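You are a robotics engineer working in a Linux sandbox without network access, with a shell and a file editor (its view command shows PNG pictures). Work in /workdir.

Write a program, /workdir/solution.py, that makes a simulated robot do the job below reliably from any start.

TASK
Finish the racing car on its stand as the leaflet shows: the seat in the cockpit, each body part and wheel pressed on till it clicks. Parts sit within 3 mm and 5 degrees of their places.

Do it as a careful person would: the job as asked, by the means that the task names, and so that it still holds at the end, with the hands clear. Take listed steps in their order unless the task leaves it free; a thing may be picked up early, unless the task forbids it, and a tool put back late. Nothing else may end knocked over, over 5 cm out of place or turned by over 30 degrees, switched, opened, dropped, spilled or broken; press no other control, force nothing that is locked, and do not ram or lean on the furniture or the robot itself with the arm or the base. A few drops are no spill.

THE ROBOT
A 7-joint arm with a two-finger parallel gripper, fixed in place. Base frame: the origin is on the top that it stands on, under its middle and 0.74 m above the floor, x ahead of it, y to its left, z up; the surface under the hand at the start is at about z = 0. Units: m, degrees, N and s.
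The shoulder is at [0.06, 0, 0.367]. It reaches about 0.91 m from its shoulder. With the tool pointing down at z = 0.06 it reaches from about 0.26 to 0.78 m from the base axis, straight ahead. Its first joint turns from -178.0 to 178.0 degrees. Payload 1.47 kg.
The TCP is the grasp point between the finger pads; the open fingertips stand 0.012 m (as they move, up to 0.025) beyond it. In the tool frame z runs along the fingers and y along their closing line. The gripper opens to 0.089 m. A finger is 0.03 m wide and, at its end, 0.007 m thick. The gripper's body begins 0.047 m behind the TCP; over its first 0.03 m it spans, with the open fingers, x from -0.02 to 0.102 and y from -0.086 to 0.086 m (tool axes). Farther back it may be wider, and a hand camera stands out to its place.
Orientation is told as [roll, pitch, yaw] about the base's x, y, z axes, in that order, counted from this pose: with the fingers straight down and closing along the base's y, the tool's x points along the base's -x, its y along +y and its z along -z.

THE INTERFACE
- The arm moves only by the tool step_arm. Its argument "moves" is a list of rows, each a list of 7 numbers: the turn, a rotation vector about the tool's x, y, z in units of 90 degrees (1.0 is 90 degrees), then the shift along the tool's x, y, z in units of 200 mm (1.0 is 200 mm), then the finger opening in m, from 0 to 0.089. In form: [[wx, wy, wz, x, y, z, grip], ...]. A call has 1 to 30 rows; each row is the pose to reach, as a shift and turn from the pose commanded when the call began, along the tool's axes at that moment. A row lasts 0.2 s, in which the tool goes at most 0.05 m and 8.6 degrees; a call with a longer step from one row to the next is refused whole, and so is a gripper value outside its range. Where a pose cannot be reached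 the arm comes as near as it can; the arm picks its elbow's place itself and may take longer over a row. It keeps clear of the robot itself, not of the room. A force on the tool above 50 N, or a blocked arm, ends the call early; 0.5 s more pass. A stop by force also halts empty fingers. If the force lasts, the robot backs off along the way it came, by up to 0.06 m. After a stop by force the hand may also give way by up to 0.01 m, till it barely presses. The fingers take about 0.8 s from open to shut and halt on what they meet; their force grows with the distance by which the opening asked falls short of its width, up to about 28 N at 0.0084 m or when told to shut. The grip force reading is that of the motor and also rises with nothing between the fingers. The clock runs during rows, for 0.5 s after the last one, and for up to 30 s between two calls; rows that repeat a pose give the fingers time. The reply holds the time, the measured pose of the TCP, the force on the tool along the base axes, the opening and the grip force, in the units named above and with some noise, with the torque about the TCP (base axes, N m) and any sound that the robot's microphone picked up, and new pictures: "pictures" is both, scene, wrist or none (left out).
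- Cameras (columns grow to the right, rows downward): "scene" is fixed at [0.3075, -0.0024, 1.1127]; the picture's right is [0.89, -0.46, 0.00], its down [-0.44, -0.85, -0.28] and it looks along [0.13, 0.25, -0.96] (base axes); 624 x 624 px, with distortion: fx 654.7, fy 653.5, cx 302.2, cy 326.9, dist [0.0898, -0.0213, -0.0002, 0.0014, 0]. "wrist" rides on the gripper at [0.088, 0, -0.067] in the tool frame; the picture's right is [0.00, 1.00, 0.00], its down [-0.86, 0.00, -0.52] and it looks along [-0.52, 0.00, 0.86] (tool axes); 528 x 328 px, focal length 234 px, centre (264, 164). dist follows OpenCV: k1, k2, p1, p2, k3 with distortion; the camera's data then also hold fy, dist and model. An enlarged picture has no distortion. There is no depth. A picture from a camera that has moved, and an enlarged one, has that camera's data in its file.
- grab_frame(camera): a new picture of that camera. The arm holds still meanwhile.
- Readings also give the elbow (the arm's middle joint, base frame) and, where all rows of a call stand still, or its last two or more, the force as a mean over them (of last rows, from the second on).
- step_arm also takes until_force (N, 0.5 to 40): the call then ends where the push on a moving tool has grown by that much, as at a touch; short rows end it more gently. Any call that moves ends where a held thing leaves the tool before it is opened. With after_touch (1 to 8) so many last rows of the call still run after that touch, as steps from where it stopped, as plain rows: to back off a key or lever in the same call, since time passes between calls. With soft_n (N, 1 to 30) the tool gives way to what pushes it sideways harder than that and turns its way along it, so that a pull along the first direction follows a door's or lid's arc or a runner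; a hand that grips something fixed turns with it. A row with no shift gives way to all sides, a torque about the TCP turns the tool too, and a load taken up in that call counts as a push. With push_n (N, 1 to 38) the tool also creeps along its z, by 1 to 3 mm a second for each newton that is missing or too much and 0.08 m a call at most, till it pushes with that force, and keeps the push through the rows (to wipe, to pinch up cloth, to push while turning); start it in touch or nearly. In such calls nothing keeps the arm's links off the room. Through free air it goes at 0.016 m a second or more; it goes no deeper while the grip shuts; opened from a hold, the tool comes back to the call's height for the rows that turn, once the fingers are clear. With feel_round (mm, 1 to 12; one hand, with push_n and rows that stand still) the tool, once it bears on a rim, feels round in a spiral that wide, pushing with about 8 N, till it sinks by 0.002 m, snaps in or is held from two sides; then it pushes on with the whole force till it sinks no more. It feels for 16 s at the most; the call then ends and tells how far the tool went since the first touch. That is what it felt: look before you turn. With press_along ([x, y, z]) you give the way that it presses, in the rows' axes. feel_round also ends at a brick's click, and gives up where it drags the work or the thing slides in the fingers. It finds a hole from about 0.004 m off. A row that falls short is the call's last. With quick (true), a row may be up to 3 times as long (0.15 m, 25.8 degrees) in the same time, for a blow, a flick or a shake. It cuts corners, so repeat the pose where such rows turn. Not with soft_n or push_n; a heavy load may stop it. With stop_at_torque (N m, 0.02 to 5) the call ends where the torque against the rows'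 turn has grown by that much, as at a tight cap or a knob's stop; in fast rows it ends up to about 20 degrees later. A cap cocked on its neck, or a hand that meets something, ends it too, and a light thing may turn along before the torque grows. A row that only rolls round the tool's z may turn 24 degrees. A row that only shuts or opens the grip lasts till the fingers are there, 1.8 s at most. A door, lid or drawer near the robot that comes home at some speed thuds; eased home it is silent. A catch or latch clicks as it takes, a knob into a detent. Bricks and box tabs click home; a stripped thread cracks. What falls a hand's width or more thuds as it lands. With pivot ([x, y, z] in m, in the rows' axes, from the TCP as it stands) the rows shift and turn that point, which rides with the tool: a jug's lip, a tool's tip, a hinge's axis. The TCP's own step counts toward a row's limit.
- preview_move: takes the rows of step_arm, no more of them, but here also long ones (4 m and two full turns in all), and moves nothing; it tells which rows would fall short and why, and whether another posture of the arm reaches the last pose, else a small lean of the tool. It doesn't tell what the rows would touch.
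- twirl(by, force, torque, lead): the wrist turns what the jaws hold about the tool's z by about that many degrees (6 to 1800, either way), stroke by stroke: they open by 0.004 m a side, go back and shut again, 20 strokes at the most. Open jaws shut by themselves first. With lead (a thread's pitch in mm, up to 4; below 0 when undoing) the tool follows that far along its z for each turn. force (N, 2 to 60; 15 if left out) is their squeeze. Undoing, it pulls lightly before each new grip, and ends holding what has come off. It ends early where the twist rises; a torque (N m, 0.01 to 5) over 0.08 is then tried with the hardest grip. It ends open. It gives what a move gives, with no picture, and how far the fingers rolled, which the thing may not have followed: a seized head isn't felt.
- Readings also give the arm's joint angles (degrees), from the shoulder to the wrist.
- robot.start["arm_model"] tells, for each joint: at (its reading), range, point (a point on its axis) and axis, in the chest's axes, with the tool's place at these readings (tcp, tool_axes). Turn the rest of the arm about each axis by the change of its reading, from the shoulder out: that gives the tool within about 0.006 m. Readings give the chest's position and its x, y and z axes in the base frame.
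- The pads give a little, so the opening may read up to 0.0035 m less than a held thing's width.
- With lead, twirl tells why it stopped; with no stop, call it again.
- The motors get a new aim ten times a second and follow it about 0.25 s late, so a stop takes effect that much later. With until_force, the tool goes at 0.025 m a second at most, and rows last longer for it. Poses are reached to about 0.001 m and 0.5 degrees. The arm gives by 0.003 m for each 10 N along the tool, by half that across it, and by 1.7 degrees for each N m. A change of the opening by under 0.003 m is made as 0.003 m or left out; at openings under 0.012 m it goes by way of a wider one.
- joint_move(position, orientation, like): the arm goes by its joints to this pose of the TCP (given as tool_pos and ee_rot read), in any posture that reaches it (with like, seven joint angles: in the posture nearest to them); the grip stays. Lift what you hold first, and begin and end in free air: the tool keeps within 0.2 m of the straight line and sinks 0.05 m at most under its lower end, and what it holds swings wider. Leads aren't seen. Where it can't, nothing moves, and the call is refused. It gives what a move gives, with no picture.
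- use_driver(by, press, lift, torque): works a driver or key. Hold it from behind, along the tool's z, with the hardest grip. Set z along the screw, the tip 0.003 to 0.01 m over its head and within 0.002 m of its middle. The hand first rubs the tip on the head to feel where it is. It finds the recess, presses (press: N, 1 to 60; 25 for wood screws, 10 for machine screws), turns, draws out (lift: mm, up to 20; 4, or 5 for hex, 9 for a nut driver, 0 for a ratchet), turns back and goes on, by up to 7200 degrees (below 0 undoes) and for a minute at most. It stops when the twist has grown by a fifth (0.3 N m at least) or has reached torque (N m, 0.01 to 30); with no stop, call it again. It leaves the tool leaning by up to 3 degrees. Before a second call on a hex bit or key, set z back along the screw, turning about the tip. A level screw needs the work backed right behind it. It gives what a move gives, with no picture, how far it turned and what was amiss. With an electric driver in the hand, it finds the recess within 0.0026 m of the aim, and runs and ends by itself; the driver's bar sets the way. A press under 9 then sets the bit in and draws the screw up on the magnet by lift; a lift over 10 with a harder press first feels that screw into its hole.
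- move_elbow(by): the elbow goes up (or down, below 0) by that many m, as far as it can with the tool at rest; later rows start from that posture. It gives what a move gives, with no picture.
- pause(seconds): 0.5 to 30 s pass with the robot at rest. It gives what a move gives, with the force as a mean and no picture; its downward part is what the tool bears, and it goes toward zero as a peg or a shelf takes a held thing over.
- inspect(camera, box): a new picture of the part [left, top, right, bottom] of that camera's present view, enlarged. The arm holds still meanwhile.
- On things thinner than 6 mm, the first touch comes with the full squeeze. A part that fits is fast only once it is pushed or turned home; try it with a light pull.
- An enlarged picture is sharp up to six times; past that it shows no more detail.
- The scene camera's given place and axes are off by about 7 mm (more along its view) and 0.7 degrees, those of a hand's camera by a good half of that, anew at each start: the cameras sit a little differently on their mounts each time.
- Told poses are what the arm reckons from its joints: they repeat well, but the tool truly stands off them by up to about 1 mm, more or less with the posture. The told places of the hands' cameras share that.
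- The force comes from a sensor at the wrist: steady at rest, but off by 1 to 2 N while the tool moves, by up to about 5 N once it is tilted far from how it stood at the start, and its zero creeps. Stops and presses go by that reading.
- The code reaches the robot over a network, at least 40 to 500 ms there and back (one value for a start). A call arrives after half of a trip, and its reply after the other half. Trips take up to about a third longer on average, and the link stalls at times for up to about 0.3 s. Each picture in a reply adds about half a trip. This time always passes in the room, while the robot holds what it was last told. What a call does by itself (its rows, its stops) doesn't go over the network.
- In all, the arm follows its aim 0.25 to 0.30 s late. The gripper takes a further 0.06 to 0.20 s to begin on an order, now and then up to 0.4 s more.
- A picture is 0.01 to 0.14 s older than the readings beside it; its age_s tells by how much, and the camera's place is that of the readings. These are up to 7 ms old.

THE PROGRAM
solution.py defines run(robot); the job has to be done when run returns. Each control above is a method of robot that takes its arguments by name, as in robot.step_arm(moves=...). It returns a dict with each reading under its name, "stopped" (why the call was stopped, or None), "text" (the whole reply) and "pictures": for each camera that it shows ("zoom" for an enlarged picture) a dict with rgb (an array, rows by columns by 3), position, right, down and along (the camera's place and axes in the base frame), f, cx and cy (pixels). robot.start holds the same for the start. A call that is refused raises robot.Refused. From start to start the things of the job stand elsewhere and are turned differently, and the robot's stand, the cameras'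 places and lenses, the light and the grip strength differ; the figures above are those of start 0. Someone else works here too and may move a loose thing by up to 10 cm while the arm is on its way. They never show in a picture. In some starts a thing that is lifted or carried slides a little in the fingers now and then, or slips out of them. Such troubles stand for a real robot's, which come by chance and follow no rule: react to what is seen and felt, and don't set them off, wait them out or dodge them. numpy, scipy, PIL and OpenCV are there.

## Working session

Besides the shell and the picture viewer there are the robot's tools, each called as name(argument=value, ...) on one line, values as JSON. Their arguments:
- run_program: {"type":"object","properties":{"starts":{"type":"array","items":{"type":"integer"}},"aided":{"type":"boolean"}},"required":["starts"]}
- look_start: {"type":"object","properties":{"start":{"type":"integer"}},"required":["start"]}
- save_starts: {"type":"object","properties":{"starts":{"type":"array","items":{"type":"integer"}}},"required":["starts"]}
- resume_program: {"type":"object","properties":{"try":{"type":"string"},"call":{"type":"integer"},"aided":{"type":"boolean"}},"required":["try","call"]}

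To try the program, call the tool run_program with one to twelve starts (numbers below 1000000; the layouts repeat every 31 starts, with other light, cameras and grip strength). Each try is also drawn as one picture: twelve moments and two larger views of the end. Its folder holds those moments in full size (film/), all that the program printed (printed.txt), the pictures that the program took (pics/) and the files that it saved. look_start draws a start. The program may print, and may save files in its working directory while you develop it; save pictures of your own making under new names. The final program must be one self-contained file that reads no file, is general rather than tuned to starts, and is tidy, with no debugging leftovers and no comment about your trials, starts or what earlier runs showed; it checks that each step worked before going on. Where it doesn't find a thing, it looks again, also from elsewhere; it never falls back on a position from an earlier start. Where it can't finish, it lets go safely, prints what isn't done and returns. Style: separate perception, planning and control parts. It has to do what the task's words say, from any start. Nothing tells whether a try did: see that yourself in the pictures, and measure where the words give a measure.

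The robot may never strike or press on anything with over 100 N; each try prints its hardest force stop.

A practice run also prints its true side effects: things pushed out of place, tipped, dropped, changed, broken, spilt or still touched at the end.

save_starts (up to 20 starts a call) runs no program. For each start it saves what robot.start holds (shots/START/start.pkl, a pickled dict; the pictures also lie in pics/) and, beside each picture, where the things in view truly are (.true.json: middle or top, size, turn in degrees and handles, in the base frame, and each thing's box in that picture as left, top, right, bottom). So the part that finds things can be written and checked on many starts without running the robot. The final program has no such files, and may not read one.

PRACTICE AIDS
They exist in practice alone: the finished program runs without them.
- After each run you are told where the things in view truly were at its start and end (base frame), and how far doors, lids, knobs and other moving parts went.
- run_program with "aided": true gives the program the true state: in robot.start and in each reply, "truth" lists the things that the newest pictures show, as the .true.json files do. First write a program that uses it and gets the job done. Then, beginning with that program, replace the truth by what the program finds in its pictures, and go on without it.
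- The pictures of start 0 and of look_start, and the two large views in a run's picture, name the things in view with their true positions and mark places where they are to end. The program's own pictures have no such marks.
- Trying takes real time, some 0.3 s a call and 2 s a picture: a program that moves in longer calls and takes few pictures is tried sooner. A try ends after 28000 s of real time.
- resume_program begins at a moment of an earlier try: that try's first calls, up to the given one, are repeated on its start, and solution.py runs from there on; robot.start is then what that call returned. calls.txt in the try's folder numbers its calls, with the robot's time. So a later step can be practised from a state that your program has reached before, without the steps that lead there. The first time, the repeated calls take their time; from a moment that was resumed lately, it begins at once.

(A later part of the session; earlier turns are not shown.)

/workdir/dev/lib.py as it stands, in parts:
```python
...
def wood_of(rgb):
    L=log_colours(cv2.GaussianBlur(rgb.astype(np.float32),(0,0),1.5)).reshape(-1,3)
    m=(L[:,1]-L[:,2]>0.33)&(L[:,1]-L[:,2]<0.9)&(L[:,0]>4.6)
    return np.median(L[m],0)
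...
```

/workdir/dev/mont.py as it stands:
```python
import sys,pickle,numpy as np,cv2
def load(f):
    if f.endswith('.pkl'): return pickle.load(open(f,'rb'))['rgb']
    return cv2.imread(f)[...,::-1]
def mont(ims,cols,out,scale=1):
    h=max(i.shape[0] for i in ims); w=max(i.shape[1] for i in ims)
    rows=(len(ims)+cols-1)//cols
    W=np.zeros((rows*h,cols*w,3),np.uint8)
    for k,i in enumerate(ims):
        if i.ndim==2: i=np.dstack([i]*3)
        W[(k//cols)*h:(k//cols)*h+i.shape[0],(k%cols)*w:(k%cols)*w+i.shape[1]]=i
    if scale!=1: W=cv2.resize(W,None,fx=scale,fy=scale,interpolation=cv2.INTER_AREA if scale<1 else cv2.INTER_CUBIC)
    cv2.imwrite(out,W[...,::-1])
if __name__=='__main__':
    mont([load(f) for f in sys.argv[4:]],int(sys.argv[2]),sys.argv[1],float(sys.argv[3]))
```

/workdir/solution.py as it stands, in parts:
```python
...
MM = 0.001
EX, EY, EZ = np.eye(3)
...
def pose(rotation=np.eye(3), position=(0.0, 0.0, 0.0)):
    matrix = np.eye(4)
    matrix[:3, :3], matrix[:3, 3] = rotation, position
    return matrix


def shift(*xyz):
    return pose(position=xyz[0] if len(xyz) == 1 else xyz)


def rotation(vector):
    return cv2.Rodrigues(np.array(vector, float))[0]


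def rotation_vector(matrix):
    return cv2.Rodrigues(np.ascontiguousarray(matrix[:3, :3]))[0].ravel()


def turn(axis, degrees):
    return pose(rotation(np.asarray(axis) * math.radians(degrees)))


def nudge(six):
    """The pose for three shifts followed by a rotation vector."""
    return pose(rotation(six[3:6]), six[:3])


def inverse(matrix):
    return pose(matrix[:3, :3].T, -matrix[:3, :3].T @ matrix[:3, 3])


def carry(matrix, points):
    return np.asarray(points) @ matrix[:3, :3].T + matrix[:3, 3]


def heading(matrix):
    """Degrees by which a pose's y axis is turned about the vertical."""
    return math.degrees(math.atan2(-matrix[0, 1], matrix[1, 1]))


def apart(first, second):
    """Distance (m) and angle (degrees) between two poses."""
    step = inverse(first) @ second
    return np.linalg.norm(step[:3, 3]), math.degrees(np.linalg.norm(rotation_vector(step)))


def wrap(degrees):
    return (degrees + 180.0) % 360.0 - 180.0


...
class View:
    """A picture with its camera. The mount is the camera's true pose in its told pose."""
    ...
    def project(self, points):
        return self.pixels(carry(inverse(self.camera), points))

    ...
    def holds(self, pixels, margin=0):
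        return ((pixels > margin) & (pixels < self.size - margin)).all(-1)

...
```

```bash
cd /workdir && cat > src/50_routes.py <<'E'


# ======================================================================
# Planning: tool poses and the ways between them
# ======================================================================

POINTING_DOWN = pose(np.diag([-1.0, 1.0, -1.0]))
SHOULDER = np.array([0.06, 0.0, 0.367])
WRIST_REACH = 0.635


def tool_pose(position, angles):
    roll, pitch, yaw = angles
    return shift(position) @ turn(EZ, yaw) @ turn(EY, pitch) @ turn(EX, roll) @ POINTING_DOWN


def tool_angles(tool):
    axes = tool @ POINTING_DOWN
    return np.degrees([math.atan2(axes[2, 1], axes[2, 2]), -math.asin(axes[2, 0]), math.atan2(axes[1, 0], axes[0, 0])])


def bearing(point):
    return math.degrees(math.atan2(point[1] - SHOULDER[1], point[0] - SHOULDER[0]))


def from_polar(azimuth, radius, height, twist, lean_side=0.0, lean_in=0.0):
    """A tool pose as the arm sees it. The last joint runs from end to end as the twist goes from 0 to 360."""
    lean = pose(rotation(np.radians([lean_side, lean_in, 0.0])))
    return (shift(*SHOULDER[:2], 0) @ turn(EZ, azimuth) @ shift(radius, 0, height) @ lean @ turn(EZ, -twist)
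            @ POINTING_DOWN)


def to_polar(tool):
    azimuth = bearing(tool[:3, 3])
    axes = turn(EZ, -azimuth) @ tool @ POINTING_DOWN
    hinge = np.cross(EZ, axes[:3, 2])
    lean = hinge * math.acos(min(1.0, axes[2, 2])) / max(np.linalg.norm(hinge), 1e-9)
    twist = -heading(rotation(-lean) @ axes[:3, :3]) % 360
    return np.array([azimuth, math.dist(tool[:2, 3], SHOULDER[:2]), tool[2, 3], twist, *np.degrees(lean[:2])])


def wrist_of(tool):
    """Where the forearm ends for this tool pose."""
    flange = carry(tool, [0, 0, -0.247])
    outward = (flange - SHOULDER) * [1, 1, 0]
    outward -= tool[:3, 2] * (outward @ tool[:3, 2])
    return flange - 0.076 * outward / np.linalg.norm(outward)


def line(start, goal, stride=0.045, sweep=8.0):
    """Poses along the straight way, without the first."""
    distance, angle = apart(start, goal)
    count = max(1, math.ceil(distance / stride), math.ceil(angle / sweep))
    step = inverse(start) @ goal
    six = np.r_[step[:3, 3], rotation_vector(step)]
    return [start @ nudge(six * k / count) for k in range(1, count + 1)]


def arc(start, goal):
    """Poses along the way round the robot between two polar poses, without the first."""
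    fine = [from_polar(*spot) for spot in np.linspace(start, goal, 13)]
    steps = np.array([apart(a, b) for a, b in zip(fine, fine[1:])])
    count = math.ceil(12 * (steps.max(0) / [0.044, 7.8]).max())
    return [from_polar(*spot) for spot in np.linspace(start, goal, count + 1)[1:]]
E
cat > src/60_arm.py <<'E'


# ======================================================================
# Control: the arm
# ======================================================================

class Arm:
    """Moves the tool through poses in the base frame, and keeps track of the pose last commanded."""

    def __init__(self, robot):
        self.robot = robot
        self.grip = FULL_OPENING
        self.read(robot.start)

    def read(self, reply, aim=None):
        self.tool = tool_pose(reply["tool_pos"], reply["ee_rot"])
        self.joints = np.array(reply["joint angles"], float)
        self.force = np.array(reply["force"], float)
        self.opening = reply["gripper_width"]
        self.stopped, self.text = reply["stopped"], reply["text"]
        reached = aim is not None and not self.stopped and np.less(apart(aim, self.tool), (1.5 * MM, 1.0)).all()
        self.aim = aim if reached else self.tool

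    def polar(self):
        """The present polar pose, its twist counted as the last joint stands."""
        spot = to_polar(self.aim)
        joint = self.joints[6] + 180
        spot[3] = joint + wrap(spot[3] - joint)
        return spot

    def rows(self, poses):
        steps = [inverse(self.aim) @ goal for goal in poses]
        return [[*(rotation_vector(step) / (math.pi / 2)).tolist(), *(step[:3, 3] / 0.2).tolist(), float(self.grip)]
                for step in steps]

    def step(self, poses, **options):
        self.read(self.robot.step_arm(moves=self.rows(poses), **options), poses[-1])

    def follow(self, poses, **options):
        """Runs through the poses; tells whether it came to their end."""
        for first in range(0, len(poses), 20):
            self.step(poses[first:first + 20], **options)
            if self.stopped:
                return False
        return np.less(apart(poses[-1], self.tool), (4 * MM, 2.5)).all()

    def go(self, goal, speed=0.2, **options):
        return self.follow(line(self.aim, goal, 0.2 * speed), **options)

    def set_grip(self, opening):
        self.grip = min(opening, FULL_OPENING)
        self.step([self.aim] * 2)

    def swing(self, spot):
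        """Goes by the joints to a polar pose, with the elbow up."""
        goal = from_polar(*spot)
        self.read(self.robot.joint_move(position=goal[:3, 3].tolist(), orientation=tool_angles(goal).tolist(),
                                        like=[float(spot[0]), -15, 0, 100, 0, 55, float(spot[3]) - 180]), goal)
E
cat >> src/20_shapes.py <<'E'

FULL_OPENING = 0.089


def fingertip(opening):
    """How far the fingertips stand beyond the TCP; the fingers swing on links."""
    return math.sqrt(0.055 ** 2 - (opening / 2 - 0.009) ** 2) - 0.030
E
cat > dev/exp_survey.py <<'E'

def zoom_on(robot,view,point,half):
    c=view.project(np.array(point)); d=carry(inverse(view.camera),np.array(point))[2]; h=max(328/12,half*view.f/d); w=h*528/328
    if not view.holds(c,5): return
    h=min(h,164); w=min(w,264)
    c=np.clip(c,[w,h],[528-w,328-h])
    return robot.inspect(camera='wrist',box=[int(c[0]-w),int(c[1]-h),int(c[0]+w),int(c[1]+h)])['pictures']['zoom']
def run(robot):
    import pickle
    A=Arm(robot); T=robot.start['truth']; print(A.joints,A.polar())
    ty=[t for t in T if 'tyre' in t['name']]; c=np.mean([t['centre'][:2] for t in ty],0); car=shift(*c,0)@turn(EZ,ty[0]['yaw'])@shift(0,-0.06,0)
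    cam=inverse(A.tool)@View(robot.start['pictures']['wrist'],0).told
    az=bearing(car[:3,3]); out=dict(car=car,truth=T,survey=[],zooms=[],cal=[],start=robot.start['pictures']['wrist'])
    done=set()
    for k,d in enumerate((0,-38,38)):
        spot=np.array([az+d,0.44,0.42,180,0,-35])
        if k==0: A.swing(spot)
        else: print(A.follow(arc(A.polar(),spot)))
        print(A.joints)
        rep=robot.grab_frame(camera='wrist'); p=rep['pictures']['wrist']; out['survey'].append(p); v=View(p,0)
        T=T+[t for t in rep['truth'] if (t['name'],t['centre']) not in [(u['name'],u['centre']) for u in T]]
        if k==0: out['cal'].append(zoom_on(robot,v,carry(car,[0,0,.04]),0.15))
        for i,t in enumerate(T):
            if i not in done and 'leaf' not in t['name'] and 'tyre' not in t['name'] and abs(bearing(t['centre'])-az-d)<(19 if k==0 else 45):
                done.add(i); out['zooms'].append((i,zoom_on(robot,v,t['centre'],0.065)))
    out['truth']=T
    for tw in (100,260):
        R=from_polar(az,0,0,tw); R[:3,3]=0
        R[:3,3]=carry(car,[0,-0.02,0.04])-carry(R@cam,[0,-0.03,0.24])
        spot=to_polar(R); hi=spot.copy(); hi[2]=0.33
        up=A.polar(); up[2]=max(up[2],0.33)
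        print(A.follow(arc(A.polar(),up)+arc(up,hi)+arc(hi,spot)),spot.round(2),A.joints)
        out['cal'].append(robot.grab_frame(camera='wrist')['pictures']['wrist'])
    pickle.dump(out,open('survey.pkl','wb'))
E
cat src/*.py dev/exp_survey.py > solution.py
```

```text
(no output)
```

run_program(starts=[4,23], aided=true)

```text
start 4: the program ran to its end; ended at 30 s after 19 calls; force stops 0; side effects: none; picture: runs/010_start4/film.png
truly, at the start (base frame, m): racing seat middle [0.75, 0.161, 0.018], turned -43.0 degrees; front aerofoil middle [0.324, 0.205, 0.008], turned 60.0 degrees; nose cone middle [0.654, -0.007, 0.009], turned 24.0 degrees; left side pod middle [0.421, 0.171, 0.012], turned 125.0 degrees; right side pod middle [0.56, 0.147, 0.012], turned 89.0 degrees; engine cowl middle [0.498, 0.38, 0.018], turned 152.0 degrees; tail spoiler middle [0.659, 0.303, 0.021], turned 148.0 degrees; yellow-ringed slick tyre middle [0.256, 0.375, 0.024], turned 0.0 degrees; red-ringed slick tyre middle [0.18, 0.375, 0.024], turned 0.0 degrees; yellow-ringed slick tyre middle [0.584, 0.375, 0.024], turned 0.0 degrees; red-ringed slick tyre middle [0.66, 0.375, 0.024], turned 0.0 degrees
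truly, at the end (base frame, m): racing seat middle [0.75, 0.161, 0.018], turned -43.0 degrees; front aerofoil middle [0.324, 0.205, 0.008], turned 60.0 degrees; nose cone middle [0.654, -0.007, 0.009], turned 24.0 degrees; left side pod middle [0.421, 0.171, 0.012], turned 125.0 degrees; right side pod middle [0.56, 0.147, 0.012], turned 89.0 degrees; engine cowl middle [0.498, 0.38, 0.018], turned 152.0 degrees; tail spoiler middle [0.659, 0.303, 0.021], turned 148.0 degrees; yellow-ringed slick tyre middle [0.256, 0.375, 0.024], turned 0.0 degrees; red-ringed slick tyre middle [0.18, 0.375, 0.024], turned 0.0 degrees; yellow-ringed slick tyre middle [0.584, 0.375, 0.024], turned 0.0 degrees; red-ringed slick tyre middle [0.66, 0.375, 0.024], turned 0.0 degrees; car leaflet middle [0.327, 0.575, 0.133], turned 1.0 degrees
[-73.3 -54.4  48.7 135.2  37.7  88.  138.7] [-3.81525437e+00  3.23116094e-01  3.68000000e-01  3.56184746e+02
  0.00000000e+00  0.00000000e+00]
[  3.7 -37.7  33.2 143.1  36.5  38.3 -26.9]
True
[-22.1 -34.   22.9 144.   25.2  34.7 -18.6]
True
[ 30.5 -42.9  41.2 141.8  46.9  44.1 -33.7]
True [40.77  0.47  0.19 99.58  0.    0.  ] [ 10.7  12.6  30.6 127.4  -9.5  42.2 -73.3]
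True [3.7920e+01 4.7000e-01 1.9000e-01 2.5673e+02 0.0000e+00 0.0000e+00] [  5.2  12.9  33.2 127.5 -10.7  42.   84.5]

start 23: the program ran to its end; ended at 20 s after 19 calls; force stops 0; side effects: none; picture: runs/010_start23/film.png
truly, at the start (base frame, m): racing seat middle [0.036, -0.246, 0.018], turned -15.0 degrees; front aerofoil middle [-0.026, -0.309, 0.008], turned -1.0 degrees; nose cone middle [0.233, -0.159, 0.009], turned 76.0 degrees; left side pod middle [0.11, -0.174, 0.012], turned 116.0 degrees; right side pod middle [0.155, -0.367, 0.012], turned 115.0 degrees; engine cowl middle [0.258, -0.361, 0.018], turned -72.0 degrees; tail spoiler middle [0.029, -0.398, 0.021], turned 2.0 degrees; yellow-ringed slick tyre middle [0.275, -0.106, 0.024], turned -90.0 degrees; red-ringed slick tyre middle [0.275, -0.03, 0.024], turned -90.0 degrees; yellow-ringed slick tyre middle [0.275, -0.434, 0.024], turned -90.0 degrees; red-ringed slick tyre middle [0.275, -0.51, 0.024], turned -90.0 degrees; car leaflet middle [0.443, -0.217, 0.133], turned -84.0 degrees
truly, at the end (base frame, m): racing seat middle [0.036, -0.246, 0.018], turned -15.0 degrees; front aerofoil middle [-0.026, -0.309, 0.008], turned -1.0 degrees; nose cone middle [0.233, -0.159, 0.009], turned 76.0 degrees; left side pod middle [0.11, -0.174, 0.012], turned 116.0 degrees; right side pod middle [0.155, -0.367, 0.012], turned 115.0 degrees; engine cowl middle [0.258, -0.361, 0.018], turned -72.0 degrees; tail spoiler middle [0.029, -0.398, 0.021], turned 2.0 degrees; yellow-ringed slick tyre middle [0.275, -0.106, 0.024], turned -90.0 degrees; red-ringed slick tyre middle [0.275, -0.03, 0.024], turned -90.0 degrees; yellow-ringed slick tyre middle [0.275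, -0.434, 0.024], turned -90.0 degrees; red-ringed slick tyre middle [0.275, -0.51, 0.024], turned -90.0 degrees; car leaflet middle [0.443, -0.217, 0.133], turned -84.0 degrees
[-5.870e+01 -2.800e+00  2.000e+00  1.137e+02  1.000e-01  6.910e+01
  1.233e+02] [-56.55778578   0.46162582   0.3654     303.34221422   0.
   0.        ]
[-17.7 -39.8 -36.9 142.7 -41.4  40.4  30. ]
True
[-45.1 -45.7 -43.9 141.4 -51.   46.7  36.7]
True
[  8.8 -35.6 -27.8 143.7 -30.7  35.9  22.6]
True [-61.19   0.3    0.19  98.95   0.     0.  ] [  5.3 -46.7 -69.9 156.3 -53.5  58.5 -41. ]
True [-6.5660e+01  3.0000e-01  1.9000e-01  2.5448e+02  0.0000e+00  0.0000e+00] [-35.7 -21.4 -32.5 160.  -17.8  40.   87.9]
```

```bash
cd /workdir/dev && head -8 ../runs/010_start4/calls.txt | cut -c1-200; python3 - <<'E'
from lib import *
t=[]
for s in (4,23):
    d=pickle.load(open(f'../runs/010_start{s}/survey.pkl','rb')); t+=[p['rgb'] for p in d['survey']+d['cal']]+[z['rgb'] for i,z in d['zooms'][:3]]
mont(t,3,'../v/a.png',0.9)
E
```

```text
1 4.2 s joint_move
2 4.6 s grab_frame
3 5.2 s inspect
4 5.7 s inspect
5 6.2 s inspect
6 6.8 s inspect
7 7.3 s inspect
8 9.8 s step_arm
```

View /workdir/v/a.png

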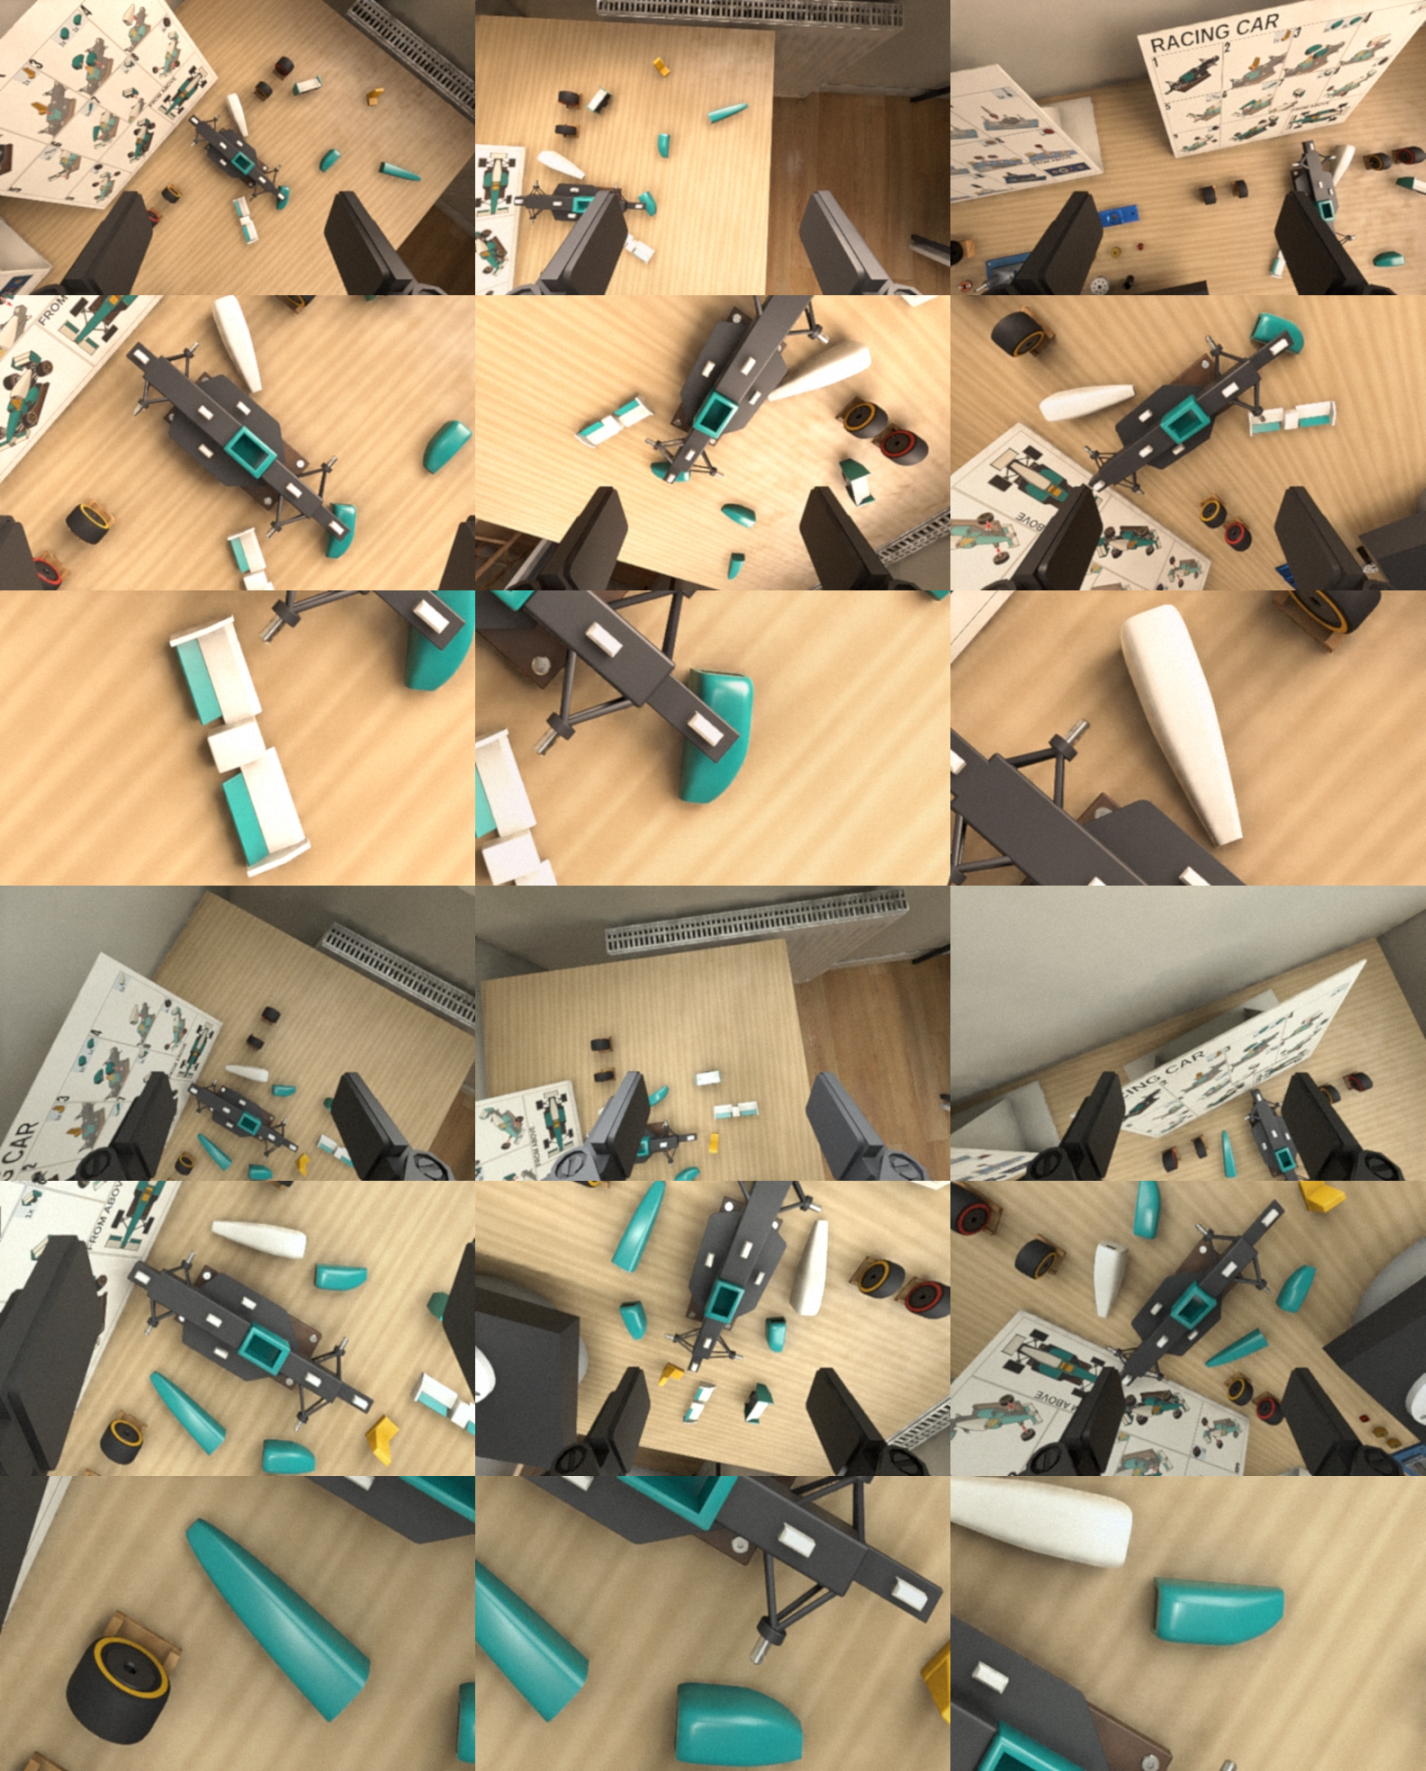

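```bash
cd /workdir/dev && python3 - <<'E'
from lib import *
def ramp(x,a,b): return ((x-a)/(b-a)).clip(0,1)
def maps(v):
    B,R,U=np.moveaxis(v.tints,-1,0)
    teal=ramp(-R,0.25,0.45); red=ramp(R,0.3,0.5); yellow=ramp(-U,0.25,0.45)*(1-red)
    plain=(1-teal)*(1-red)*(1-yellow)
    grey=ramp(U-R,0.10,0.22); dim=ramp(-B,0.4,0.7)
    white=plain*grey*(1-dim); dark=plain*np.maximum(grey*dim,ramp(-B,0.9,1.3))
    wood=1-(teal+red+yellow+white+dark)
    return sum(m[...,None]*np.array(c) for m,c in [(teal,(0,255,255)),(red,(255,0,0)),(yellow,(255,255,0)),(white,(255,255,255)),(dark,(0,0,0)),(wood,(120,100,80))]).clip(0,255).astype(np.uint8)
t=[]
for s in (4,23):
    d=pickle.load(open(f'../runs/010_start{s}/survey.pkl','rb'))
    for p in (d['survey'][:2]+d['cal'][:2]+[z for i,z in d['zooms'][:3]][::2]):
        w=wood_of(p['rgb']); print(w); t.append(maps(View(p,w)))
mont(t,3,'../v/a.png',0.9)
E
```

```text
[ 5.151  0.218 -0.303]
[ 5.262  0.202 -0.295]
[ 5.332  0.205 -0.297]
[ 5.437  0.153 -0.273]
[ 5.354  0.209 -0.311]
[ 5.231  0.218 -0.303]
[ 5.057  0.123 -0.253]
[ 5.157  0.127 -0.263]
[ 5.267  0.119 -0.249]
[ 5.319  0.121 -0.249]
[ 5.094  0.123 -0.257]
[ 5.258  0.116 -0.24 ]
```

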